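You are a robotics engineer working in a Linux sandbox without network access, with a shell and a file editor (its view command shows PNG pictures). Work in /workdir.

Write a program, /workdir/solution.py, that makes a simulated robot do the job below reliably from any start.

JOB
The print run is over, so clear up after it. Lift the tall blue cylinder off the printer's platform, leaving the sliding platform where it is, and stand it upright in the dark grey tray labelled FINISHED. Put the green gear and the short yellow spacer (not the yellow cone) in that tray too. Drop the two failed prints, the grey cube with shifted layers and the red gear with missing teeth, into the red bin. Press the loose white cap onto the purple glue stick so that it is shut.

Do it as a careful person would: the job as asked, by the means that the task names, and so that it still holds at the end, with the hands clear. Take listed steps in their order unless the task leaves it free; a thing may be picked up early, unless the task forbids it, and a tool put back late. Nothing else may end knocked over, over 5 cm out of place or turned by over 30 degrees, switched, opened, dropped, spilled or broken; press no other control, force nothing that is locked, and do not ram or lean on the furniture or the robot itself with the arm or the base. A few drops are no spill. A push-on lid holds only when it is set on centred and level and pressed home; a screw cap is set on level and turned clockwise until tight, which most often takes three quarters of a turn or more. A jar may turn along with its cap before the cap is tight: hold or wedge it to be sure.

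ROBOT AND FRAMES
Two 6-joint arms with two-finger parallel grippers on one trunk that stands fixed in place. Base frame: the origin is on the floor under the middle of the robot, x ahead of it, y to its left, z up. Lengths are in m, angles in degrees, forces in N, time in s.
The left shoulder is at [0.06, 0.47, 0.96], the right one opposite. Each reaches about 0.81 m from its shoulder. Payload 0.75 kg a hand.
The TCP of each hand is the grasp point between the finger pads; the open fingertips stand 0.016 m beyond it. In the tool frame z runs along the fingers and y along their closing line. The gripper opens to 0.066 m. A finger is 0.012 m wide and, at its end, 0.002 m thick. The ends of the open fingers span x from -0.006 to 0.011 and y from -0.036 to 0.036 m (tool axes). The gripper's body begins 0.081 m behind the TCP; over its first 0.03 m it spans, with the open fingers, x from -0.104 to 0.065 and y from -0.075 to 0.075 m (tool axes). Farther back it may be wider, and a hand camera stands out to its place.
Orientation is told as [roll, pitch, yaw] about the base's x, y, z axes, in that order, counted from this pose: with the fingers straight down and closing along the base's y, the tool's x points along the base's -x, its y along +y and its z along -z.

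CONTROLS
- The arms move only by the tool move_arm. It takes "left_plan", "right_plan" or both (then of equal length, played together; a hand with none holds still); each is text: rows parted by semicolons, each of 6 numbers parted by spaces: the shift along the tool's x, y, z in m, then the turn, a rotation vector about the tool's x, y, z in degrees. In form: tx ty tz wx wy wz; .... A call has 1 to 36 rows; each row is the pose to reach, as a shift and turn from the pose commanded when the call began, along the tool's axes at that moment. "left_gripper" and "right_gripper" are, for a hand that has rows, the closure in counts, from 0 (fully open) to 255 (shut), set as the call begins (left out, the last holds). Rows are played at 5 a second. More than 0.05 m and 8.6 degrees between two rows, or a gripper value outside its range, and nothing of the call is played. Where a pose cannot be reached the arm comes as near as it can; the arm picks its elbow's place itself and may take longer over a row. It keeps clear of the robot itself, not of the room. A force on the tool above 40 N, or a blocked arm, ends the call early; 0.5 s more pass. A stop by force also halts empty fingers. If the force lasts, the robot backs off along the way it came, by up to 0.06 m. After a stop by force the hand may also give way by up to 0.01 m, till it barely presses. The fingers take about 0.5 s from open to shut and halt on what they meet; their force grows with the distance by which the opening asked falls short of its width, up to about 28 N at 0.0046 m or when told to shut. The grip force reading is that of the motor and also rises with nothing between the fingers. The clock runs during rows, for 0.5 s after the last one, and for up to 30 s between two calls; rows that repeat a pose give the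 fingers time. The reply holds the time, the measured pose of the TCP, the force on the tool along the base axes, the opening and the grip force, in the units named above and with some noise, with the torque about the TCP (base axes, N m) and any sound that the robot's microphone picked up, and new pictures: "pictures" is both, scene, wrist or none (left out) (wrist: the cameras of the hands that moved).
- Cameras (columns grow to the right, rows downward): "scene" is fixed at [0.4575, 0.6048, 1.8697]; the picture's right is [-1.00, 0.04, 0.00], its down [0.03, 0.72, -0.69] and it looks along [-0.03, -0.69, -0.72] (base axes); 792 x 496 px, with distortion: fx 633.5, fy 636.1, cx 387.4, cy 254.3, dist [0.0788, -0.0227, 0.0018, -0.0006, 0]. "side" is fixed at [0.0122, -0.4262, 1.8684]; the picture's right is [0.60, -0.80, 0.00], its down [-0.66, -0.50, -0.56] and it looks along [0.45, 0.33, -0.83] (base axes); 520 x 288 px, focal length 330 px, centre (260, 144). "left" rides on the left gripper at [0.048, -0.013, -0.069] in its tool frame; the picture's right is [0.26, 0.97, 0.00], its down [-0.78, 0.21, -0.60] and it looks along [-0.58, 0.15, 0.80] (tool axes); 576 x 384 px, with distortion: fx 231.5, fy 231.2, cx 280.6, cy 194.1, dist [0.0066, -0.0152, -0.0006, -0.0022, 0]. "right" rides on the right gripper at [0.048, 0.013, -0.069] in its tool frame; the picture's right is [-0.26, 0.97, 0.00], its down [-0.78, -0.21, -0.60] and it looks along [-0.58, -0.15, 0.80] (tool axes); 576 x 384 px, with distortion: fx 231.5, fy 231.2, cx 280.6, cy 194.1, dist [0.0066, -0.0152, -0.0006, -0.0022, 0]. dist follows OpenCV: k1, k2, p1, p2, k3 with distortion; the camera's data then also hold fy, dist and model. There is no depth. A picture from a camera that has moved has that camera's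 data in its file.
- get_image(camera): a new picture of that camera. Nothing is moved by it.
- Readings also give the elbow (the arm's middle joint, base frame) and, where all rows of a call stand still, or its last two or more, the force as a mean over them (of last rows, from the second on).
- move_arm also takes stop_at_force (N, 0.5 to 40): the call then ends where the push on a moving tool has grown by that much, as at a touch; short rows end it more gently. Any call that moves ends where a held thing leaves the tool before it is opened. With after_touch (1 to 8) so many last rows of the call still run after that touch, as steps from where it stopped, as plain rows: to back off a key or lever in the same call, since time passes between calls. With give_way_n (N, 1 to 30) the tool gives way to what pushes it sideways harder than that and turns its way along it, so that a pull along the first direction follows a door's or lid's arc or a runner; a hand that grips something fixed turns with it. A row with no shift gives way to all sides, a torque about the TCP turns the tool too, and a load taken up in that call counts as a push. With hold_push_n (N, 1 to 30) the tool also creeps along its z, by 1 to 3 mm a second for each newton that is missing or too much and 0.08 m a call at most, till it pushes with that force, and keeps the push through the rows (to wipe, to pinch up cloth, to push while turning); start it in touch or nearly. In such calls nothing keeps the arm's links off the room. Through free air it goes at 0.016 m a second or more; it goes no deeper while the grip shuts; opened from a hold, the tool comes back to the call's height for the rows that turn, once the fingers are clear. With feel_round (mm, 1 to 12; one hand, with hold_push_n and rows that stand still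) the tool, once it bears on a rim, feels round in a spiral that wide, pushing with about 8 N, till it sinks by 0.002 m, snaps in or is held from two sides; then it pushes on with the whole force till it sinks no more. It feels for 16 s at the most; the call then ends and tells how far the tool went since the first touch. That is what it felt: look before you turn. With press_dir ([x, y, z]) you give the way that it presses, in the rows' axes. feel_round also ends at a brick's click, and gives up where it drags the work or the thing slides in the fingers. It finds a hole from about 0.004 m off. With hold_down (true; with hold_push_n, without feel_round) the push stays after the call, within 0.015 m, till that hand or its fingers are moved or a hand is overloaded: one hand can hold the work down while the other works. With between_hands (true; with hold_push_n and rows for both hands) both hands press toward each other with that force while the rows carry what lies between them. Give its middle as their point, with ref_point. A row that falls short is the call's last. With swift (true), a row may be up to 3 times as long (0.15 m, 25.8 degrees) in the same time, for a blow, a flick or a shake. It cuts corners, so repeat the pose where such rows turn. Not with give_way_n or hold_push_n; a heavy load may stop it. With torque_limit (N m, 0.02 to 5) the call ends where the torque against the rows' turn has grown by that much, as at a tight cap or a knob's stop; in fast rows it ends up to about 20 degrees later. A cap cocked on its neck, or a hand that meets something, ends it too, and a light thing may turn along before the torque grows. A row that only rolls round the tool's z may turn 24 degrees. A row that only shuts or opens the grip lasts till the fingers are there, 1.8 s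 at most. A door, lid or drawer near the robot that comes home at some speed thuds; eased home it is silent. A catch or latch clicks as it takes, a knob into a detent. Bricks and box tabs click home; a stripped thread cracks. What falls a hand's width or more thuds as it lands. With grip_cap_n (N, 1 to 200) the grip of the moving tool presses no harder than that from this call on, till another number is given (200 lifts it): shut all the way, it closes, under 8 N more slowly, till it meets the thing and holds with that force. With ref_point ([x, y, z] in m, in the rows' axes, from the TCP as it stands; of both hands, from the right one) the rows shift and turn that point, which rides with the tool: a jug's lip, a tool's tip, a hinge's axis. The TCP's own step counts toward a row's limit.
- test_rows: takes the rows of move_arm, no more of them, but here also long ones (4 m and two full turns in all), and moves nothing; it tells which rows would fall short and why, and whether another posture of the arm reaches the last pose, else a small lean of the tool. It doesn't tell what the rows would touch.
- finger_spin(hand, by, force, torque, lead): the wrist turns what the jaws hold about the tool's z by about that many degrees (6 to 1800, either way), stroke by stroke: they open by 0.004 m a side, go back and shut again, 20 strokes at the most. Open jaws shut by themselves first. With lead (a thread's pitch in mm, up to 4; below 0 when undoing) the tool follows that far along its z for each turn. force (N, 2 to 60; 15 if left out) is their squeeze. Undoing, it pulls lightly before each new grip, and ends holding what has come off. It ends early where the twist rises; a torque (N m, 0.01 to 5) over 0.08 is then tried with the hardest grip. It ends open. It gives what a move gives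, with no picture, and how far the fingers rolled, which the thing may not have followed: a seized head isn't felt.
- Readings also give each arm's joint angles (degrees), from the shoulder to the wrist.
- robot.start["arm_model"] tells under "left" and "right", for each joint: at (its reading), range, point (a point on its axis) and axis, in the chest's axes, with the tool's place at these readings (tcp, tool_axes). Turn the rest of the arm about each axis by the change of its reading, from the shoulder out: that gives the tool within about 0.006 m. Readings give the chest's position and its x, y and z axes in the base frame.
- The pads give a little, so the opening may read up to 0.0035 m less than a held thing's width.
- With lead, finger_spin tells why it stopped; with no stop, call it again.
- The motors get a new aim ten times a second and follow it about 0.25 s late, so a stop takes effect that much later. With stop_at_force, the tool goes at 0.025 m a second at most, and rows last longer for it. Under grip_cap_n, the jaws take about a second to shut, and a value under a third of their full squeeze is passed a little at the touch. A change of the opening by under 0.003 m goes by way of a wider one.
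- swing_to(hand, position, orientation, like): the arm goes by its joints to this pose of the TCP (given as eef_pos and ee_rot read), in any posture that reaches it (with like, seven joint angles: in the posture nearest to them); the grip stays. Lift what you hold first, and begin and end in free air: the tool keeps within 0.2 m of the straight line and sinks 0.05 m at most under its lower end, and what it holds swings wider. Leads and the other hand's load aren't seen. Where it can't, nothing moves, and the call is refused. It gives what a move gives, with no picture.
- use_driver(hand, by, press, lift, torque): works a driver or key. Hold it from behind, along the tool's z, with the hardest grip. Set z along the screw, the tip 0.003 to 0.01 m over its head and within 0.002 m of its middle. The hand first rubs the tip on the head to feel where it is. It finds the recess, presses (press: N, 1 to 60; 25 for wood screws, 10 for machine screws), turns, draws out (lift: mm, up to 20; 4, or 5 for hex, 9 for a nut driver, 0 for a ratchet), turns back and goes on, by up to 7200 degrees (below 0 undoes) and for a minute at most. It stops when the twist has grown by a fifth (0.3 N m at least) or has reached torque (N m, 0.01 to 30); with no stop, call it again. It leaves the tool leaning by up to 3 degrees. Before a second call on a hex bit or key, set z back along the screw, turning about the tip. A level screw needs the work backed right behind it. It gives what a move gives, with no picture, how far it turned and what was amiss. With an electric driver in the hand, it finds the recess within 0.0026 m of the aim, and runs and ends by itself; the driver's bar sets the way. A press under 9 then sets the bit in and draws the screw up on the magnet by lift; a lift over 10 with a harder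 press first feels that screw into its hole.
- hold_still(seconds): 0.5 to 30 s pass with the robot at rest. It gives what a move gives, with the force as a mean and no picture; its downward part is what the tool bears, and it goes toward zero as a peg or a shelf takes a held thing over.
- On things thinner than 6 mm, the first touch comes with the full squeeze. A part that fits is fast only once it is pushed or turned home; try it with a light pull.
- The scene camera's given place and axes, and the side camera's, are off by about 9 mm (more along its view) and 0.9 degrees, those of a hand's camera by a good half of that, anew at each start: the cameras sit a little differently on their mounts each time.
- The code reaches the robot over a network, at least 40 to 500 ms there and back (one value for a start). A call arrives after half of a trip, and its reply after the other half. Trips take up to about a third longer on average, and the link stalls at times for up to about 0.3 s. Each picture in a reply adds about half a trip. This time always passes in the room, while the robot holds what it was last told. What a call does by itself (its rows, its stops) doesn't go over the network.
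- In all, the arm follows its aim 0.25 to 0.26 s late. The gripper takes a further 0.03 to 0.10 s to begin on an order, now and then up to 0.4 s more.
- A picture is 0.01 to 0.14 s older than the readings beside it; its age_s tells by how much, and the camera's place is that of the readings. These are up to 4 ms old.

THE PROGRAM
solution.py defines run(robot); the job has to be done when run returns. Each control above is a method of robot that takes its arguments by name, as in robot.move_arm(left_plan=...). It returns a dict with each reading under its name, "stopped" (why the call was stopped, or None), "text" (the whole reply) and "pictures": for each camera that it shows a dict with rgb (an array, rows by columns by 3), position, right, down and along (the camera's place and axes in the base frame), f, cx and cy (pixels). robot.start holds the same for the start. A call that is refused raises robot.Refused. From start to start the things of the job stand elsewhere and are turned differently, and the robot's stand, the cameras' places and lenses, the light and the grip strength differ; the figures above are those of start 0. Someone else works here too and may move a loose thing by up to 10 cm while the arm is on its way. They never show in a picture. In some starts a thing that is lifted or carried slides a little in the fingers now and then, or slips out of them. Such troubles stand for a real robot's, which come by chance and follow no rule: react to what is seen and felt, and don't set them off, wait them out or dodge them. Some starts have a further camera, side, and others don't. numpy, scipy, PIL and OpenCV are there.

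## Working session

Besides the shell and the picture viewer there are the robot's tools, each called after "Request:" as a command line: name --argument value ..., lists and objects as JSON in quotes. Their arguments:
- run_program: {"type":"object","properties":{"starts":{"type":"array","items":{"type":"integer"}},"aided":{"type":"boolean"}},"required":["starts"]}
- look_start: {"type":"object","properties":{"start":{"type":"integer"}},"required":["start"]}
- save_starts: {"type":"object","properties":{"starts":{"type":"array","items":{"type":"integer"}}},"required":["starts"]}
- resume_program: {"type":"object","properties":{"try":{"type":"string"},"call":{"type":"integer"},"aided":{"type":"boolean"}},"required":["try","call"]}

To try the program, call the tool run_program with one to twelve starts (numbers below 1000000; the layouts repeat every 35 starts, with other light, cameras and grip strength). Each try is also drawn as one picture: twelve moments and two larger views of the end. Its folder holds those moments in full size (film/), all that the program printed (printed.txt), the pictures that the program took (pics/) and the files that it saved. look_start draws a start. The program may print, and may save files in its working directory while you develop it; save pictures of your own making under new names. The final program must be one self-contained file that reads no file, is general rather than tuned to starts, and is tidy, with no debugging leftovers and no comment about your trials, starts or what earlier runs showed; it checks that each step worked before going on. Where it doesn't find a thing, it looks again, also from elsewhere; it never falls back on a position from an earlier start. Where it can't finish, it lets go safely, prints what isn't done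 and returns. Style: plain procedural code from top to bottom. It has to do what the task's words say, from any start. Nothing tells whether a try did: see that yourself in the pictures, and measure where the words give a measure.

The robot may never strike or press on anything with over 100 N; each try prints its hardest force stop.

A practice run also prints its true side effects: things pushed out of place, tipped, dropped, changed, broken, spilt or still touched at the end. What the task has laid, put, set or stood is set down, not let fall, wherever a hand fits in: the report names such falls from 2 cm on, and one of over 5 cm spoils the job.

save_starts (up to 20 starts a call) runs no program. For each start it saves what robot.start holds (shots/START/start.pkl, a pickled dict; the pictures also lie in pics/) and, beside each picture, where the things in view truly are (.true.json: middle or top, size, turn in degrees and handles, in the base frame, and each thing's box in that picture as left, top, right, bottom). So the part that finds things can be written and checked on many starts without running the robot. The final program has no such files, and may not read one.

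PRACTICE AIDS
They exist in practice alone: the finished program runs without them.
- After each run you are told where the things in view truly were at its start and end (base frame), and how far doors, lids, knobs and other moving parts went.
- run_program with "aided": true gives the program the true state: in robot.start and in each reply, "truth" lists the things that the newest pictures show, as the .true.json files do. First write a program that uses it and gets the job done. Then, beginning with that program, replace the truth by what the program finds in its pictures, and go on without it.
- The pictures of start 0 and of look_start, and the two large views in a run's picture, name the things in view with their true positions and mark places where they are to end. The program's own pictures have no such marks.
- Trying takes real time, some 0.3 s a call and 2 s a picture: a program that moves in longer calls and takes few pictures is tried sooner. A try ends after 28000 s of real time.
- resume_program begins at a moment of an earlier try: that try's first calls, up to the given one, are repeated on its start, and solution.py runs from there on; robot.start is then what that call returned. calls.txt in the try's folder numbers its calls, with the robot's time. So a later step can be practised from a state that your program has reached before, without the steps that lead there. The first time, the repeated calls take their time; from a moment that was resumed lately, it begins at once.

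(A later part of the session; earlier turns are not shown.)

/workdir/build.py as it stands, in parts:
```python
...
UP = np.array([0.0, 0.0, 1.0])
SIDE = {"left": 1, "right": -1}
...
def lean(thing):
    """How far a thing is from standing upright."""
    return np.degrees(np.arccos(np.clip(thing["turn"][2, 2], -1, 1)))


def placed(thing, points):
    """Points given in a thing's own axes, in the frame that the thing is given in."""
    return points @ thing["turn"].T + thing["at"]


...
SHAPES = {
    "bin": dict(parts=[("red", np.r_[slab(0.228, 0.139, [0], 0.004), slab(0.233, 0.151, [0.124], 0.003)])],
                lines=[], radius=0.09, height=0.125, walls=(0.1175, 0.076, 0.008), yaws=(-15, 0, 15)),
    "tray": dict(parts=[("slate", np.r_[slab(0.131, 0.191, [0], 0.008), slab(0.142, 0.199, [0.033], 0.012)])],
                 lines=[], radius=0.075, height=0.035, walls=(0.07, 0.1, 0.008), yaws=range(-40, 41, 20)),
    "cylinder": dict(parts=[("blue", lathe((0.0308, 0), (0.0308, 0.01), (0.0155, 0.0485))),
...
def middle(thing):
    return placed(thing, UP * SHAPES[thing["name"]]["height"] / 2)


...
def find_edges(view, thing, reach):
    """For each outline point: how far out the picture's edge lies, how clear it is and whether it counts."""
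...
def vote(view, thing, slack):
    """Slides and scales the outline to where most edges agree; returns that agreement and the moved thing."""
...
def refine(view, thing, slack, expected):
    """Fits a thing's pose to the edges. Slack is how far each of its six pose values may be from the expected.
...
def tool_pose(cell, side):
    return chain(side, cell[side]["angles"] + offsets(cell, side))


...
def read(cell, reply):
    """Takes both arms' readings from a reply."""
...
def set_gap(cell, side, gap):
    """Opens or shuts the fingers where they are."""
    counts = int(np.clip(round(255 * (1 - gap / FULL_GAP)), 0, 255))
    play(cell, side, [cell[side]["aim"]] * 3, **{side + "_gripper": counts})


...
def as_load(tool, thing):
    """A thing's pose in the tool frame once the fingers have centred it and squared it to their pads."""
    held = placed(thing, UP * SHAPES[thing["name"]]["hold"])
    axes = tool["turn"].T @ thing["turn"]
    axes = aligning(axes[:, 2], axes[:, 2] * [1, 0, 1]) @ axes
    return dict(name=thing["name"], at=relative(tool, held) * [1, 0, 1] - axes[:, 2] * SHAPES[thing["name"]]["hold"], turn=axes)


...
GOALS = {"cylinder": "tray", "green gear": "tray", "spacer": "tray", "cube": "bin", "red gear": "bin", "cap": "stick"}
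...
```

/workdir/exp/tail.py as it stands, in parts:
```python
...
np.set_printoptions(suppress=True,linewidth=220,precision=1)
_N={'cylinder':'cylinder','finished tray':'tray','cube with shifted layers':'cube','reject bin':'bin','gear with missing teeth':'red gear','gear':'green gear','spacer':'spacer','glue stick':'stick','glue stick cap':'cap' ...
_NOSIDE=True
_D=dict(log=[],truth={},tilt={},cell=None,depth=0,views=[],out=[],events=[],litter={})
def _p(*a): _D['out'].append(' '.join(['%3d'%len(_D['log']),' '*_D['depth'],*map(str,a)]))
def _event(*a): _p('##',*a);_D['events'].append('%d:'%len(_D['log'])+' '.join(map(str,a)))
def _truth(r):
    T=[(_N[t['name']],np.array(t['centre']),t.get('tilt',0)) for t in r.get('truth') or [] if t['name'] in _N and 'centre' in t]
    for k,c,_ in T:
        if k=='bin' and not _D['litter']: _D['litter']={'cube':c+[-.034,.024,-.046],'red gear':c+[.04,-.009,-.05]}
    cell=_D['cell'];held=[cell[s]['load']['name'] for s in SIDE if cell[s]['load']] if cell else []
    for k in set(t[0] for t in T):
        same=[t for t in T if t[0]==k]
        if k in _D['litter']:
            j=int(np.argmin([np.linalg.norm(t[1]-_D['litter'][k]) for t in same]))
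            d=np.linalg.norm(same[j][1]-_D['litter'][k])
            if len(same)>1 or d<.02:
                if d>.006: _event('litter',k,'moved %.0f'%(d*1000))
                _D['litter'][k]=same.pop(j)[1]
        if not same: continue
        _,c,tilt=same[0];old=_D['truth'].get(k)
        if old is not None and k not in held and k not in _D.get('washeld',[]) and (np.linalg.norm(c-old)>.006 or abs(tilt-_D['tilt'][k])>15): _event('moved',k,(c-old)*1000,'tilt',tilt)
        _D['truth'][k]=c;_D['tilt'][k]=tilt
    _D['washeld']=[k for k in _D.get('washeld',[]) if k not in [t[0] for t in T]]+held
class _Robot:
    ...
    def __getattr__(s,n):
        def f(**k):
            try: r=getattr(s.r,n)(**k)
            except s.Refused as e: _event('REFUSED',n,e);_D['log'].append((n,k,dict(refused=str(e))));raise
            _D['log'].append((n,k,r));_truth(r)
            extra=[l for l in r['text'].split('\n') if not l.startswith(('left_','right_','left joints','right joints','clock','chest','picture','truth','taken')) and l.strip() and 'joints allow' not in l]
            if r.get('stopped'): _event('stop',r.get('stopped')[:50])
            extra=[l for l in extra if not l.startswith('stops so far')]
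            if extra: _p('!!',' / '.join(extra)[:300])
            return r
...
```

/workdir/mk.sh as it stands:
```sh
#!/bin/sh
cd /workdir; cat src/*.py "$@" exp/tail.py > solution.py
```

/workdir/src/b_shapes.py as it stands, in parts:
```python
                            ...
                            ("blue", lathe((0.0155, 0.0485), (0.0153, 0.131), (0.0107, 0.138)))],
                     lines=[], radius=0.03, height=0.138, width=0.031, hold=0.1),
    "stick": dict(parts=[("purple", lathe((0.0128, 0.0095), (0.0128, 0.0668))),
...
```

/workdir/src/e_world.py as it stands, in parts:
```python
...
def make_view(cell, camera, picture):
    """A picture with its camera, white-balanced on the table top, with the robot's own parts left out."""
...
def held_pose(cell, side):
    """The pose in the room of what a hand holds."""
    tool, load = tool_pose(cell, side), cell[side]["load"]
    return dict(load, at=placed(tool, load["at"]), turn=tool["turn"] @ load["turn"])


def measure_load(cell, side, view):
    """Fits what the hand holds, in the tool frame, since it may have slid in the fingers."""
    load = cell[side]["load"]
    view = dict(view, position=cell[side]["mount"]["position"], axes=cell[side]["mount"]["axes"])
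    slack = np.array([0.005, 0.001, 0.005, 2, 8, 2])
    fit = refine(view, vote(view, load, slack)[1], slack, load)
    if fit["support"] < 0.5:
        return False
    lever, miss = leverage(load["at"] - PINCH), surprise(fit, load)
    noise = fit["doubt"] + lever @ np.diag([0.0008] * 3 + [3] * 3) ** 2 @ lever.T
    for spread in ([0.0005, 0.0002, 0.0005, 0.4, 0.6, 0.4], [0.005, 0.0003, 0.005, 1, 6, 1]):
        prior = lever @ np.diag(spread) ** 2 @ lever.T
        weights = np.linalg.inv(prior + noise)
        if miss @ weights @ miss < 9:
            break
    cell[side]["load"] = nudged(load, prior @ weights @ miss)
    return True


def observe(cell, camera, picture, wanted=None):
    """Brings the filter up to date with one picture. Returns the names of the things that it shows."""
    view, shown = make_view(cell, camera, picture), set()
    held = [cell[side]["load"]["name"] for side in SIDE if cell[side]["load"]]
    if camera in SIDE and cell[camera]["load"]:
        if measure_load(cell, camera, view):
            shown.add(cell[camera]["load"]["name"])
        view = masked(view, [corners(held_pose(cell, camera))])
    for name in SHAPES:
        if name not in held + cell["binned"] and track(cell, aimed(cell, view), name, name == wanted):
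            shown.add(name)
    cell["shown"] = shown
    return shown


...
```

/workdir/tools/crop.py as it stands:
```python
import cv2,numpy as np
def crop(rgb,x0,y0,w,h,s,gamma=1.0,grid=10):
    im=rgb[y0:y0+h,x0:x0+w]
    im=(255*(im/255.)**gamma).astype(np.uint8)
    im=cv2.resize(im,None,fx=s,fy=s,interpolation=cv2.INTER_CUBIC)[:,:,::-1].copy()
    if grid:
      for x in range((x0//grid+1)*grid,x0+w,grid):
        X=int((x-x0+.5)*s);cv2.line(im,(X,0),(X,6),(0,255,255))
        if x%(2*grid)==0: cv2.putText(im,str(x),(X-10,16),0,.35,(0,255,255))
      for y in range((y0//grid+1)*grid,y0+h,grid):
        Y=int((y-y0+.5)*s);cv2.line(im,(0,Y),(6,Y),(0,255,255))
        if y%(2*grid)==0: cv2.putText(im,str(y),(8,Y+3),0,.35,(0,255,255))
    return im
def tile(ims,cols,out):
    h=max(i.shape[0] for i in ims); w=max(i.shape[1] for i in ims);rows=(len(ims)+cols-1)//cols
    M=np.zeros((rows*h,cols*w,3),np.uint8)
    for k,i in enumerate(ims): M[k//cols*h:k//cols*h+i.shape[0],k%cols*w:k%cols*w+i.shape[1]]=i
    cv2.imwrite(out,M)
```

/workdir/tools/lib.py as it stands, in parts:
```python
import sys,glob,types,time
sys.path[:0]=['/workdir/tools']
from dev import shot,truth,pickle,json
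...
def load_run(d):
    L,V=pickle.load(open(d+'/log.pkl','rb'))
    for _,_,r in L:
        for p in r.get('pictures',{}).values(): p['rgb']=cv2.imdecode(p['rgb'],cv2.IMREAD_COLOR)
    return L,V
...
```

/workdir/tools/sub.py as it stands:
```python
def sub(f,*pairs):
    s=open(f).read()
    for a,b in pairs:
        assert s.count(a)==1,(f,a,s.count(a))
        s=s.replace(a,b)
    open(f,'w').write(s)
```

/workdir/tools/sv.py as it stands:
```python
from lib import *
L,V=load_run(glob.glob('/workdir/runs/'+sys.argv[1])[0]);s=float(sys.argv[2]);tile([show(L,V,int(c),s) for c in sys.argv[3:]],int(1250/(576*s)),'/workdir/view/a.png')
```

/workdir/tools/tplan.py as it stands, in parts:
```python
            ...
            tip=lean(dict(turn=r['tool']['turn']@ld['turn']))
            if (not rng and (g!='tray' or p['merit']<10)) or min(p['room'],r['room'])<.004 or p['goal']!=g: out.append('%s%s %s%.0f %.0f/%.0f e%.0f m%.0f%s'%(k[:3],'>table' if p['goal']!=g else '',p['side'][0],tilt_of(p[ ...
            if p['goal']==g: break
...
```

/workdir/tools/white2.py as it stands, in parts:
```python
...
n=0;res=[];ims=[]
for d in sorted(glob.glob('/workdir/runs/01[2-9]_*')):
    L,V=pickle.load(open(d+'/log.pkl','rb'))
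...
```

```bash
cd /workdir && for r in 016_start328 016_start508 010_start18 016_start472; do echo $r; grep -E "load|slide|travel" runs/$r/trace.txt | sed -n 1,40p | awk '$1>=20 && $1<=42' | grep -E "load" | sed -E 's/want.*load/load/' | cut -c1-110; done; for r in 013_start33 016_start400; do echo $r; awk '/== see_to red gear/,/see_to red gear ->/' runs/$r/trace.txt | grep load| sed -E 's/want.*load/load/' | cut -c1-110; done
```

```text
016_start328
 23   see right load [92.2  0.1 50. ] [3.8 8.5 0.1] lean 0.5/1
 25   see right load [104.4   0.1  46.4] [1.  4.7 2.3] lean 4.6/1
 42   see right load [ 7.   0.  18.6] [3.9 3.1 0.1] lean 0.7/1
016_start508
 23   see right load [89.5  0.  56.1] [ 6.4 -1.1  1.1] lean 0.4/0
 25   see right load [91.6  0.1 47. ] [ 3.  -1.9  4.1] lean 4.6/0
 28     see right load [91.7  0.1 47.1] [ 6.7 -1.   5.6] lean 54.2/50
 30   see right load [91.7  0.2 47. ] [ 2.5 -1.7  3.4] lean 0.6/5
010_start18
 23   see right load [89.8 -0.  56.6] [ 7.5 -1.6 19.4] lean 0.4/0
 25   see right load [98.7  0.1 53. ] [ 2.  -3.  13.6] lean 1.9/1
 29     see right load [98.9  0.1 53.1] [16.3  2.8 10.6] lean 61.8/61
 31     see right load [99.   0.1 53.2] [14.4  4.3 10.3] lean 61.7/61
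 36     see right load [104.1   0.3  56.2] [11.  -1.1  7.5] lean 61.8/61
 38     see right load [110.9   0.4  59.8] [ 4.  -2.7  3.3] lean 61.7/61
016_start472
 24   see right load [93.1  0.1 48. ] [11.3  3.   1.8] lean 2.5/1
 26   see right load [96.8  0.2 40.8] [6.4 1.6 1.6] lean 2.5/2
013_start33
102   see left load [ 5.  0. 21.] [-3.6 -1.6 -2.2] lean 0.3/1
104   see left load [ 9.9  0.  15.7] [-8.8  1.8  1.4] lean 0.2/0
016_start400
116   see right load [ 7.6  0.  19. ] [-1.9  1.5 -0.4] lean 0.3/0
118   see right load [10.1  0.1 23.6] [-1.6  0.1 -0.7] lean 1.8/2
```

```bash
cd /workdir && python3 tools/sv.py 010_start18 0.7 23 25 38 && cp view/a.png view/b.png && python3 tools/sv.py 016_start328 0.7 18 23 25 && python3 -c "
import cv2,numpy as np
a,b=cv2.imread('view/b.png'),cv2.imread('view/a.png');cv2.imwrite('view/a.png',np.vstack([a,b]))"
```

```text
(no output)
```

View /workdir/view/a.png

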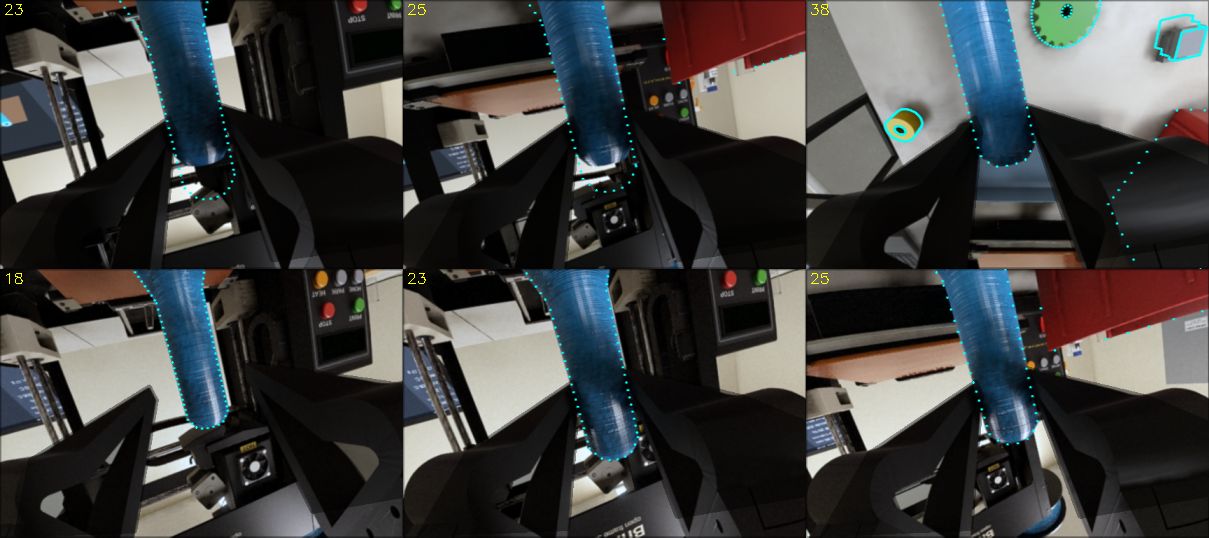

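```bash
cd /workdir && cat > /tmp/e.py <<'EOF'
import sys;sys.path.insert(0,'/workdir/tools')
from sub import sub
sub('src/e_world.py',
 ('''    fit = refine(view, vote(view, load, slack)[1], slack, load)
    if fit["support"] < 0.5:
''','''    sunk = [dict(load, at=placed(load, -depth * UP)) for depth in np.arange(0, SHAPES[load["name"]]["height"] / 3, 0.007)]
    fits = [refine(view, vote(view, start, slack)[1], slack, start) for start in sunk]
    fit = max(fits, key=lambda fit: fit["support"] + 0.03 * (fit is fits[0]))
    if fit["support"] < 0.5:
'''),
 ('''    for spread in ([0.0005, 0.0002, 0.0005, 0.4, 0.6, 0.4], [0.005, 0.0003, 0.005, 1, 6, 1]):
        prior = lever @ np.diag(spread) ** 2 @ lever.T
''','''    down = np.r_[load["turn"][:, 2], 0, 0, 0]
    for slip, swivel, sag in ((0.0005, 0.6, 0), (0.002, 2, 0.012), (0.005, 6, 0.012)):
        spread = np.diag([slip, 0.0002, slip, 0.4 + swivel / 10, swivel, 0.4 + swivel / 10]) ** 2
        prior = lever @ spread @ lever.T + sag ** 2 * np.outer(down, down)
'''))
EOF
cp src/e_world.py /tmp/e_old.py; python3 /tmp/e.py; cat > tools/tload.py <<'EOF'
from lib import *
import copy
old=open('/tmp/e_old.py').read();a=old.index('def measure_load');b=old.index('def observe')
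exec(old[a:b].replace('def measure_load','def old_load'))
N={'cylinder':'cylinder','cube with shifted layers':'cube','gear with missing teeth':'red gear','gear':'green gear','spacer':'spacer','glue stick':'stick','glue stick cap':'cap'}
E={}
for d in sorted(sum([glob.glob('/workdir/runs/'+p) for p in sys.argv[1:]],[])):
    L,V=pickle.load(open(d+'/log.pkl','rb'));prev={}
    for k,v in enumerate(V):
        cell=pickle.loads(v['state']);s=v['cam']
        if s not in SIDE: continue
        if not cell[s]['load']: prev.pop(s,None);continue
        name=cell[s]['load']['name'];r=L[v['call']][2];pic=dict(r['pictures'][s]);pic['rgb']=cv2.imdecode(pic['rgb'],cv2.IMREAD_COLOR)
        if s not in prev or prev[s][0]['name']!=name:
            j=max(i for i in range(v['call']) if L[i][1].get(s+'_gripper')==255)
            c0=pickle.loads(V[k-1]['state']);c0['heard']='';read(c0,L[j][2]);ld=as_load(tool_pose(c0,s),c0['things'][name]);prev[s]=[ld,ld]
        view=make_view(cell,s,pic);T=[t for t in r.get('truth',[]) if N.get(t['name'])==name and 'centre' in t]
        out=[]
        for i,f in enumerate((old_load,measure_load)):
            cell[s]['load']=prev[s][i];f(cell,s,view);prev[s][i]=cell[s]['load'];h=held_pose(cell,s)
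            if T:
                t=min(T,key=lambda t:np.linalg.norm(t['centre']-middle(h)));out.append(np.r_[(middle(h)-t['centre'])*1000,lean(h)-t.get('tilt',0)])
        if out:
            E.setdefault(name,[]).append(out)
            if np.abs(out[0]-out[1]).max()>3.5: print(d[-12:],v['call']+1,name,out[0].round(),out[1].round())
for k,e in E.items():
    e=np.array(e);print(k,len(e),'rms old',np.sqrt((e[:,0]**2).mean(0)).round(1),'new',np.sqrt((e[:,1]**2).mean(0)).round(1),'maxz',np.abs(e[:,:,2]).max(0).round())
EOF
python3 tools/tload.py 010_start18 '013_*' '016_*'
```

```text
/010_start18 23 cylinder [ 7. -2. 19.  0.] [ 7. -2.  1.  1.]
/010_start18 25 cylinder [ 2. -3. 14.  1.] [ 1. -3. -1.  0.]
/010_start18 29 cylinder [16.  3. 11.  1.] [ 5. -4.  4. -2.]
/010_start18 31 cylinder [12.  2.  8.  1.] [ 6. -5.  4. -2.]
013_start212 25 cylinder [ 2. -4.  1. -1.] [ -1.  -5. -38.  -1.]
013_start212 29 cylinder [ 4. -6.  1. -0.] [-32. -17.  -4.  -1.]
013_start212 31 cylinder [ 2. -4. -0. -1.] [ -1.  -5. -39.  -1.]
013_start212 91 cube [ 4. -6.  2.  2.] [ 4. -6.  2. -2.]
/013_start32 25 cylinder [ 0.  1.  1. -1.] [ -4.  -1. -45.   1.]
/013_start32 29 cylinder [ 1.  2.  1. -0.] [-41.  -9. -18.  -2.]
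/013_start32 31 cylinder [0. 2. 2. 1.] [-30. -29. -18.  -2.]
/013_start32 36 cylinder [0. 2. 1. 0.] [-41.  -9. -20.  -2.]
/013_start32 38 cylinder [-1.  2.  1.  1.] [-42.  -9. -20.  -2.]
/013_start32 52 cylinder [-1.  2.  2.  1.] [-42.  -9. -20.  -1.]
/013_start32 54 cylinder [-1.  2.  2.  0.] [-21. -36. -20.  -2.]
/013_start32 56 cylinder [-2.  2.  2.  1.] [-41. -14. -20.  -2.]
/013_start32 58 cylinder [-1.  1.  4.  4.] [-43. -10. -18.   1.]
/013_start32 60 cylinder [-5. -0.  3. -0.] [ -6.  -1. -47.  -2.]
/013_start33 104 red gear [-3. -3. -1.  0.] [-8.  1.  1.  0.]
/013_start34 25 cylinder [-9.  2.  2. -3.] [-10.   1. -25.  -2.]
013_start354 27 cylinder [ 3.  4.  2. -3.] [  3.   3. -32.  -1.]
016_start328 25 cylinder [1. 5. 2. 3.] [ -1.   4. -18.  -0.]
016_start364 25 cylinder [-2.  0.  1. -1.] [ -6.  -3. -25.  -0.]
016_start400 30 cylinder [-8. -4.  2.  5.] [-7. -3.  0.  1.]
016_start472 26 cylinder [6. 2. 2. 1.] [  6.   2. -27.   0.]
016_start580 23 cylinder [16.  9. -0. -1.] [ 16.   9. -45.  -1.]
016_start580 25 cylinder [16.  2.  4. -0.] [ 19.   4. -42.  -1.]
cylinder 59 rms old [5.8 3.7 4.1 1.8] new [15.7  8.  17.2  1.2] maxz [19. 47.]
green gear 38 rms old [6.  3.7 0.7 0.3] new [6.  3.7 0.7 0.3] maxz [1. 1.]
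spacer 56 rms old [6.1 3.8 1.4 0.4] new [6.1 3.8 1.4 0.5] maxz [4. 4.]
cube 38 rms old [4.5 3.9 1.7 2.2] new [4.4 3.9 1.7 2.2] maxz [4. 4.]
red gear 38 rms old [5.1 3.7 1.7 0.6] new [5.2 3.8 1.7 0.6] maxz [4. 4.]
cap 63 rms old [3.4 4.2 1.  0.9] new [3.4 4.2 1.  0.6] maxz [3. 3.]
```

```bash
cd /workdir && cat > /tmp/e.py <<'EOF'
import sys;sys.path.insert(0,'/workdir/tools')
from sub import sub
sub('src/e_world.py',
 ('''    fit = max(fits, key=lambda fit: fit["support"] + 0.03 * (fit is fits[0]))
''','''    fit = max(fits, key=lambda fit: fit["support"] + top_support(view, fit) + 0.15 * (fit is fits[0]))
'''),
 ('''def measure_load(''','''def top_support(view, thing):
    """The share of the outline of a thing's top end that the picture bears out."""
    spots, _, _, offset, clear, counts = find_edges(view, thing, 2)
    top = spots[:, 2] > 0.94 * SHAPES[thing["name"]]["height"]
    return (clear * counts * (np.abs(offset) < 1.5))[top].sum() / max(top.sum(), 1)


def measure_load('''))
EOF
python3 /tmp/e.py; python3 tools/tload.py '01[0-6]_*'
```

```text
/010_start10 93 cube [-10.  -5.   0.  -3.] [-10.  -1.  -2.  -2.]
/010_start10 95 cube [-15.  -0.  -4.  -1.] [-11.   3.  -4.   0.]
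/010_start18 23 cylinder [ 7. -2. 19.  0.] [ 7. -2.  1.  1.]
/010_start18 25 cylinder [ 2. -3. 14.  1.] [ 1. -3. -1.  0.]
/010_start18 29 cylinder [16.  3. 11.  1.] [ 5. -4.  4. -2.]
/010_start18 31 cylinder [12.  2.  8.  1.] [ 6. -5.  4. -2.]
/011_start23 87 cube [5. 3. 2. 1.] [ 5.  3.  3. -3.]
013_start212 91 cube [ 4. -6.  2.  2.] [ 4. -6.  2. -2.]
/013_start33 104 red gear [-3. -3. -1.  0.] [-8.  1.  1.  0.]
016_start400 30 cylinder [-8. -4.  2.  5.] [-7. -3.  0.  1.]
016_start472 26 cylinder [6. 2. 2. 1.] [10.  2.  2. -0.]
cylinder 117 rms old [6.4 3.9 3.3 1.7] new [6.2 4.  2.  1.1] maxz [19.  6.]
green gear 92 rms old [6.3 3.6 0.7 0.4] new [6.3 3.6 0.7 0.4] maxz [2. 2.]
spacer 116 rms old [6.5 3.7 1.3 0.4] new [6.5 3.7 1.3 0.4] maxz [4. 4.]
cube 92 rms old [5.7 4.5 1.7 2.9] new [5.6 4.5 1.7 2.9] maxz [4. 4.]
red gear 88 rms old [6.3 4.3 1.6 0.9] new [6.2 4.3 1.6 0.7] maxz [4. 4.]
stick 4 rms old [1.  1.3 0.8 0.7] new [1.1 1.2 0.9 0.3] maxz [1. 1.]
cap 176 rms old [3.2 4.3 1.  1. ] new [3.2 4.3 0.9 0.9] maxz [4. 3.]
```

```bash
cd /workdir && cat > tools/tslide.py <<'EOF'
from lib import *
N={'cylinder':'cylinder','cube with shifted layers':'cube','gear with missing teeth':'red gear','gear':'green gear','spacer':'spacer','glue stick':'stick','glue stick cap':'cap'}
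n=0
for d in sorted(sum([glob.glob('/workdir/runs/'+p) for p in sys.argv[1:]],[])):
    try: L,V=pickle.load(open(d+'/log.pkl','rb'))
    except Exception: continue
    prev={};out=[];n+=1
    for k,v in enumerate(V):
        cell=pickle.loads(v['state']);s=v['cam']
        if s not in SIDE: continue
        if not cell[s]['load']: prev.pop(s,None);continue
        name=cell[s]['load']['name'];r=L[v['call']][2]
        if s not in prev or prev[s]['name']!=name:
            j=max(i for i in range(v['call']) if L[i][1].get(s+'_gripper')==255)
            c0=pickle.loads(V[k-1]['state']);c0['heard']='';read(c0,L[j][2]);prev[s]=as_load(tool_pose(c0,s),c0['things'][name]);last=0
        T=[t for t in r.get('truth') or [] if N.get(t['name'])==name and 'centre' in t]
        cell[s]['load']=prev[s];h=held_pose(cell,s)
        if T and lean(h)<20:
            t=min(T,key=lambda t:np.linalg.norm(t['centre']-middle(h)));dz=(middle(h)[2]-t['centre'][2])*1000
            if dz-last>4.5: out.append('%s@%d %.0f->%.0f'%(name,v['call']+1,last,dz))
            last=dz
    if out: print(d[14:],'; '.join(out))
print(n,'runs')
EOF
python3 tools/tslide.py '00[6-9]_*' '01[0-6]_*'
```

```text
007_start0 red gear@121 -0->4
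008_start5 cylinder@26 -1->6
009_start19 green gear@47 0->5
010_start18 cylinder@23 0->19
011_start25 green gear@42 0->6
016_start292 cube@84 -2->4
016_start328 cylinder@25 0->12
016_start400 red gear@118 -0->5
65 runs
```

```bash
cd /workdir && python3 - <<'EOF'
import sys;sys.path.insert(0,'/workdir/tools')
from sub import sub
sub('src/b_shapes.py',('width=0.031, hold=0.1)','width=0.031, hold=0.088)'))
sub('exp/tail.py',("_NOSIDE=True\n","_NOSIDE=False\n_DROP={k:1 for k in GOALS}\n"),
("""            _D['log'].append((n,k,r));_truth(r)
""","""            cell=_D['cell']
            for h in SIDE:
                ld=cell and cell[h]['load']
                if ld and n=='move_arm' and ld['name'] in _DROP:
                    _DROP[ld['name']]-=1
                    if _DROP[ld['name']]==0:
                        del _DROP[ld['name']];_event('DROP',ld['name']);still={h+'_plan':'0 0 0 0 0 0;0 0 0 0 0 0'}
                        s.r.move_arm(**still,**{h+'_gripper':int(255*(1-(cell[h]['gap']+.006)/.066))})
                        r=s.r.move_arm(**still,**{h+'_gripper':255},**({'pictures':k['pictures']} if 'pictures' in k else {}))
            _D['log'].append((n,k,r));_truth(r)
"""))
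EOF
./mk.sh; timeout 500 python3 tools/tplan.py 0 35 2>&1 | cut -c1-200 | tail -40
```

```text
Traceback (most recent call last):
  File "/workdir/tools/tplan.py", line 23, in <module>
    if (not rng and (g!='tray' or p['merit']<10)) or min(p['room'],r['room'])<.004 or p['goal']!=g: out.append('%s%s %s%.0f %.0f/%.0f e%.0f m%.0f%s'%(k[:3],'>table' if p['goal']!=g else '',p['side'][0
                                                                                                                                                                                                        
KeyError: 'elbow'
```

```bash
cd /workdir && sed -i "s/min(p\['elbow'\],r\['elbow'\])/0/; s/p\['elbow'\]/0/g; s/r\['elbow'\]/0/g" tools/tplan.py && timeout 550 python3 tools/tplan.py 0 35 2>&1 | cut -c1-200 | tail -40
```

```text
0 cub r45 14/15 e0 m13 z14 | red r40 14/15 e0 m16 z14 | cap l30 14/10 e0 m23 10s
1 cub l30 14/15 e0 m16 z8 | red l30 14/15 e0 m18 z14 | cap l30 14/10 e0 m24 16s
2 cub r45 14/15 e0 m12 z14 | red r40 14/15 e0 m18 z14 | cap l30 14/10 e0 m24 10s
3 cub r40 14/15 e0 m16 z14 | red r30 14/15 e0 m18 z14 | cap l40 14/10 e0 m22 11s
4 cub l30 14/15 e0 m13 z9 | red l30 14/15 e0 m18 z14 | cap l30 14/10 e0 m24 11s
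5 cub r50 14/10 e0 m5 z12 | red l45 14/15 e0 m16 z14 | cap l30 14/10 e0 m24 10s
6 cub r45 14/15 e0 m15 z14 | red r40 14/15 e0 m18 z14 | cap l30 14/10 e0 m24 13s
7 cub>table r28 5/10 e0 m-30 | cub l20 14/14 e0 m19 z4 | red l20 14/15 e0 m19 z14 | cap l30 14/10 e0 m24 16s
8 cub l50 14/15 e0 m7 z12 | red l30 14/15 e0 m18 z14 | cap l35 14/10 e0 m23 12s
9 cub l50 14/15 e0 m5 z14 | red l45 14/15 e0 m16 z14 | cap l30 14/10 e0 m24 12s
10 cub r35 11/15 e0 m1 z12 | red r40 14/15 e0 m17 z14 | cap l55 9/10 e0 m13 9s
11 cub r40 14/15 e0 m19 z8 | red r25 14/15 e0 m19 z14 | cap l30 14/10 e0 m24 12s
12 cub l40 13/15 e0 m15 z9 | red l30 14/15 e0 m18 z14 | cap l30 14/10 e0 m24 11s
13 cub r45 14/15 e0 m14 z14 | red r40 14/15 e0 m18 z14 | cap l30 14/10 e0 m24 11s
14 cub r45 14/15 e0 m10 z14 | red r40 14/15 e0 m18 z14 | cap l55 6/10 e0 m10 12s
15 cub r35 14/14 e0 m16 z8 | red r20 14/15 e0 m19 z14 | cap l30 14/10 e0 m24 15s
16 cub l30 14/15 e0 m19 z8 | red r40 14/15 e0 m17 z14 | cap l35 4/10 e0 m3 11s
17 cub r50 14/15 e0 m15 z9 | red r25 14/15 e0 m19 z14 | cap l45 14/10 e0 m23 9s
18 cub r35 14/14 e0 m17 z8 | red r20 14/15 e0 m19 z14 | cap l30 14/10 e0 m24 10s
19 cub r46 5/15 e0 m-18 z14 T15 | red r55 6/15 e0 m7 z14 | cap l30 14/10 e0 m24 11s
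20 cub l40 14/15 e0 m12 z11 | red l45 14/15 e0 m16 z14 | cap l35 14/10 e0 m23 9s
21 cub l50 14/15 e0 m16 z14 | red r40 14/15 e0 m18 z14 | cap l35 14/10 e0 m23 15s
22 cub l35 14/15 e0 m12 z9 | red l30 14/15 e0 m18 z14 | cap l30 14/10 e0 m24 14s
23 cub r45 14/15 e0 m12 z14 | red r40 14/15 e0 m18 z14 | cap l30 14/10 e0 m24 14s
24 cub r40 14/15 e0 m18 z8 | red r25 14/15 e0 m19 z14 | cap l30 14/10 e0 m24 9s
25 cub r30 14/14 e0 m18 z8 | red r25 14/15 e0 m19 z14 | cap l50 14/10 e0 m22 8s
26 cub r25 14/15 e0 m20 z8 | red r25 14/15 e0 m19 z14 | cap l30 14/10 e0 m24 11s
27 cub r45 13/15 e0 m6 z12 | red l30 14/15 e0 m18 z14 | cap l30 14/10 e0 m24 10s
28 cub r40 14/15 e0 m17 z8 | red r25 14/15 e0 m18 z14 | cap l30 14/10 e0 m24 7s
29 cub r40 14/15 e0 m18 z8 | red r25 14/15 e0 m19 z14 | cap l40 14/10 e0 m23 9s
30 cub r45 14/15 e0 m15 z12 | red l30 14/15 e0 m18 z14 | cap l30 14/10 e0 m24 12s
31 cub l50 14/15 e0 m15 z14 | red r40 14/15 e0 m18 z14 | cap l30 14/10 e0 m24 13s
32 cub r40 14/15 e0 m18 z8 | red r30 14/15 e0 m18 z14 | cap l30 14/10 e0 m24 10s
33 cub l30 14/15 e0 m13 z9 | red l30 14/15 e0 m18 z14 | cap l45 8/10 e0 m15 14s
34 cub r45 14/15 e0 m16 z14 | red r40 14/15 e0 m17 z14 | cap l35 14/10 e0 m22 14s
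```

Request:
run_program --starts '[616,652,688]' --aided true

```text
start 616: the program ran to its end; ended at 469 s after 254 calls; force stops 0; side effects: none; picture: runs/017_start616/film.png
truly, at the start (base frame, m): cylinder middle [0.669, -0.232, 1.113], turned 90.0 degrees; finished tray top [0.51, -0.25, 0.944], turned 90.0 degrees; cube with shifted layers middle [0.31, -0.137, 0.952], turned -84.0 degrees; reject bin middle [0.53, 0.01, 1.002], turned 90.0 degrees; gear with missing teeth middle [0.32, 0.038, 0.948], turned 82.0 degrees; gear middle [0.375, -0.259, 0.948], turned 2.0 degrees; spacer middle [0.353, -0.193, 0.952], turned 55.0 degrees; glue stick middle [0.516, 0.124, 0.982], turned -29.0 degrees; finished tray middle [0.51, -0.25, 0.957], turned 90.0 degrees; bench scale tare button middle [0.614, 0.34, 0.959], slid to -0.0 (shut 0.0, open 0.002); cone middle [0.633, 0.585, 0.971], turned 136.0 degrees; glue stick cap middle [0.39, 0.11, 0.954], turned 90.0 degrees; star knob middle [0.633, 0.685, 0.958], turned 116.0 degrees
truly, at the end (base frame, m): cylinder middle [0.537, -0.198, 1.013], turned 100.0 degrees; finished tray top [0.51, -0.25, 0.944], turned 90.0 degrees; cube with shifted layers middle [0.613, -0.028, 0.957], turned -78.0 degrees; reject bin middle [0.53, 0.01, 1.002], turned 90.0 degrees; gear with missing teeth middle [0.464, -0.019, 0.952], turned 68.0 degrees; gear middle [0.496, -0.268, 0.952], turned -35.0 degrees; spacer middle [0.545, -0.293, 0.956], turned -6.0 degrees; glue stick middle [0.515, 0.124, 0.982], turned -26.0 degrees; finished tray middle [0.51, -0.25, 0.957], turned 90.0 degrees; bench scale tare button middle [0.614, 0.34, 0.959], slid to -0.0 (shut 0.0, open 0.002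); glue stick cap middle [0.515, 0.124, 1.022], turned 90.0 degrees
truly, parts that move: bench scale tare button slides from 0 (shut) to 2 (open) mm: -0 at the start, -0 to -0 on the way, -0 at the end; print platform slides from 0 (shut) to 160 (open) mm: 0 at the start, 0 to 0 on the way, 0 at the end; printer stop key slides from 0 (shut) to 3 (open) mm: -0 at the start, -0 to -0 on the way, -0 at the end; printer heat key slides from 0 (shut) to 3 (open) mm: -0 at the start, -0 to -0 on the way, -0 at the end; printer print key slides from 0 (shut) to 3 (open) mm: -0 at the start, -0 to -0 on the way, -0 at the end; printer park key slides from 0 (shut) to 3 (open) mm: -0 at the start, -0 to -0 on the way, -0 at the end; upright cable chain slides from -2 (shut) to 168 (open) mm: 0.2 at the start, 0.2 to 0.3 on the way, 0.3 at the end; print head slides from -5 (shut) to 125 (open) mm: -0 at the start, -0 to -0 on the way, -0 at the end
All done.
calls 243 cpu 42 pics 87 20:DROP cylinder; 46:DROP green gear; 84:DROP spacer; 127:DROP cube; 167:DROP red gear; 200:DROP cap

start 652: the program ran to its end; ended at 406 s after 205 calls; force stops 0; side effects: none; picture: runs/017_start652/film.png
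truly, at the start (base frame, m): cylinder middle [0.669, -0.132, 1.113], turned 90.0 degrees; finished tray top [0.495, -0.162, 0.944], turned -87.0 degrees; cube with shifted layers middle [0.388, -0.013, 0.952], turned -82.0 degrees; reject bin middle [0.53, 0.11, 1.002], turned 90.0 degrees; gear with missing teeth middle [0.365, 0.129, 0.948], turned 82.0 degrees; gear middle [0.357, -0.135, 0.948], turned -4.0 degrees; spacer middle [0.396, -0.315, 0.952], turned 40.0 degrees; glue stick middle [0.44, 0.33, 0.982], turned 133.0 degrees; glue stick cap middle [0.39, 0.21, 0.954], turned 90.0 degrees; bench scale tare button middle [0.614, 0.44, 0.959], slid to -0.0 (shut 0.0, open 0.002); finished tray middle [0.495, -0.162, 0.957], turned -87.0 degrees; cube with shifted layers middle [0.496, 0.134, 0.956], turned -179.0 degrees; cone middle [0.633, 0.685, 0.971], turned 136.0 degrees
truly, at the end (base frame, m): cylinder middle [0.512, -0.11, 1.013], turned 107.0 degrees; finished tray top [0.495, -0.162, 0.944], turned -87.0 degrees; cube with shifted layers middle [0.516, 0.082, 0.956], turned -143.0 degrees; reject bin middle [0.53, 0.11, 1.002], turned 90.0 degrees; gear with missing teeth middle [0.459, 0.085, 0.952], turned 72.0 degrees; gear middle [0.484, -0.181, 0.952], turned -32.0 degrees; spacer middle [0.532, -0.202, 0.956], turned 19.0 degrees; glue stick middle [0.439, 0.331, 0.982], turned 133.0 degrees; glue stick cap middle [0.439, 0.331, 1.022], turned 107.0 degrees; bench scale tare button middle [0.614, 0.44, 0.959], slid to -0.0 (shut 0.0, open 0.002); finished tray middle [0.495, -0.162, 0.957], turned -87.0 degrees
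truly, parts that move: bench scale tare button slides from 0 (shut) to 2 (open) mm: -0 at the start, -0 to -0 on the way, -0 at the end; printer print key slides from 0 (shut) to 3 (open) mm: -0 at the start, -0 to -0 on the way, -0 at the end; print platform slides from 0 (shut) to 160 (open) mm: 0 at the start, 0 to 0 on the way, -0 at the end; upright cable chain slides from -2 (shut) to 168 (open) mm: 0.2 at the start, 0.2 to 0.3 on the way, 0.3 at the end; print head slides from -5 (shut) to 125 (open) mm: -0 at the start, -0 to -0 on the way, -0 at the end; printer stop key slides from 0 (shut) to 3 (open) mm: -0 at the start, -0 to -0 on the way, -0 at the end; printer heat key slides from 0 (shut) to 3 (open) mm: -0 at the start, -0 to -0 on the way, -0 at the end; filament feed lever turns from 0 (shut) to 60 (open) degrees: -0 at the start, -0 to -0 on the way, -0 at the end
All done.
calls 194 cpu 26 pics 64 21:DROP cylinder; 40:DROP green gear; 71:DROP spacer; 95:DROP cube; 127:DROP red gear; 158:DROP cap

start 688: the program ran to its end; ended at 379 s after 223 calls; force stops 0; side effects: none; picture: runs/017_start688/film.png
truly, at the start (base frame, m): cylinder middle [0.669, -0.232, 1.113], turned 90.0 degrees; finished tray top [0.498, -0.222, 0.944], turned -90.0 degrees; cube with shifted layers middle [0.37, -0.092, 0.952], turned 90.0 degrees; reject bin middle [0.53, 0.01, 1.002], turned 90.0 degrees; gear with missing teeth middle [0.33, 0.002, 0.948], turned 30.0 degrees; gear middle [0.358, -0.201, 0.948], turned 26.0 degrees; spacer middle [0.39, -0.381, 0.952], turned -180.0 degrees; glue stick middle [0.429, 0.313, 0.982], turned -130.0 degrees; finished tray middle [0.498, -0.222, 0.957], turned -90.0 degrees; bench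 scale tare button middle [0.614, 0.34, 0.959], slid to -0.0 (shut 0.0, open 0.002); cone middle [0.633, 0.585, 0.971], turned 136.0 degrees; glue stick cap middle [0.39, 0.11, 0.954], turned 90.0 degrees; star knob middle [0.633, 0.685, 0.958], turned 116.0 degrees
truly, at the end (base frame, m): cylinder middle [0.522, -0.17, 1.013], turned 101.0 degrees; finished tray top [0.498, -0.222, 0.944], turned -90.0 degrees; cube with shifted layers middle [0.519, -0.023, 0.957], turned 114.0 degrees; reject bin middle [0.53, 0.01, 1.002], turned 90.0 degrees; gear with missing teeth middle [0.464, -0.017, 0.952], turned 17.0 degrees; gear middle [0.474, -0.238, 0.952], turned -17.0 degrees; spacer middle [0.533, -0.253, 0.956], turned -163.0 degrees; glue stick middle [0.428, 0.314, 0.982], turned -128.0 degrees; glue stick cap middle [0.428, 0.314, 1.022], turned 116.0 degrees; finished tray middle [0.498, -0.222, 0.957], turned -90.0 degrees; bench scale tare button middle [0.614, 0.34, 0.959], slid to -0.0 (shut 0.0, open 0.002); cone middle [0.633, 0.585, 0.971], turned 136.0 degrees
truly, parts that move: bench scale tare button slides from 0 (shut) to 2 (open) mm: -0 at the start, -0 to -0 on the way, -0 at the end; print platform slides from 0 (shut) to 160 (open) mm: 0 at the start, 0 to 0 on the way, 0 at the end; printer stop key slides from 0 (shut) to 3 (open) mm: -0 at the start, -0 to -0 on the way, -0 at the end; printer heat key slides from 0 (shut) to 3 (open) mm: -0 at the start, -0 to -0 on the way, -0 at the end; upright cable chain slides from -2 (shut) to 168 (open) mm: 0.2 at the start, 0.2 to 0.3 on the way, 0.3 at the end; print head slides from -5 (shut) to 125 (open) mm: -0 at the start, -0 to -0 on the way, -0 at the end; filament feed lever turns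 from 0 (shut) to 60 (open) degrees: -0 at the start, -0 to -0 on the way, -0 at the end; printer gantry slides from 0 (shut) to 168 (open) mm: 0.5 at the start, 0.5 to 0.7 on the way, 0.7 at the end
All done.
calls 212 cpu 27 pics 68 21:DROP cylinder; 40:DROP green gear; 71:DROP spacer; 105:DROP cube; 138:DROP red gear; 169:DROP cap
```

```bash
cd /workdir && sed -i 's/^_DROP=.*/_DROP={k:4 for k in GOALS}/' exp/tail.py && ./mk.sh
```

```text
(no output)
```

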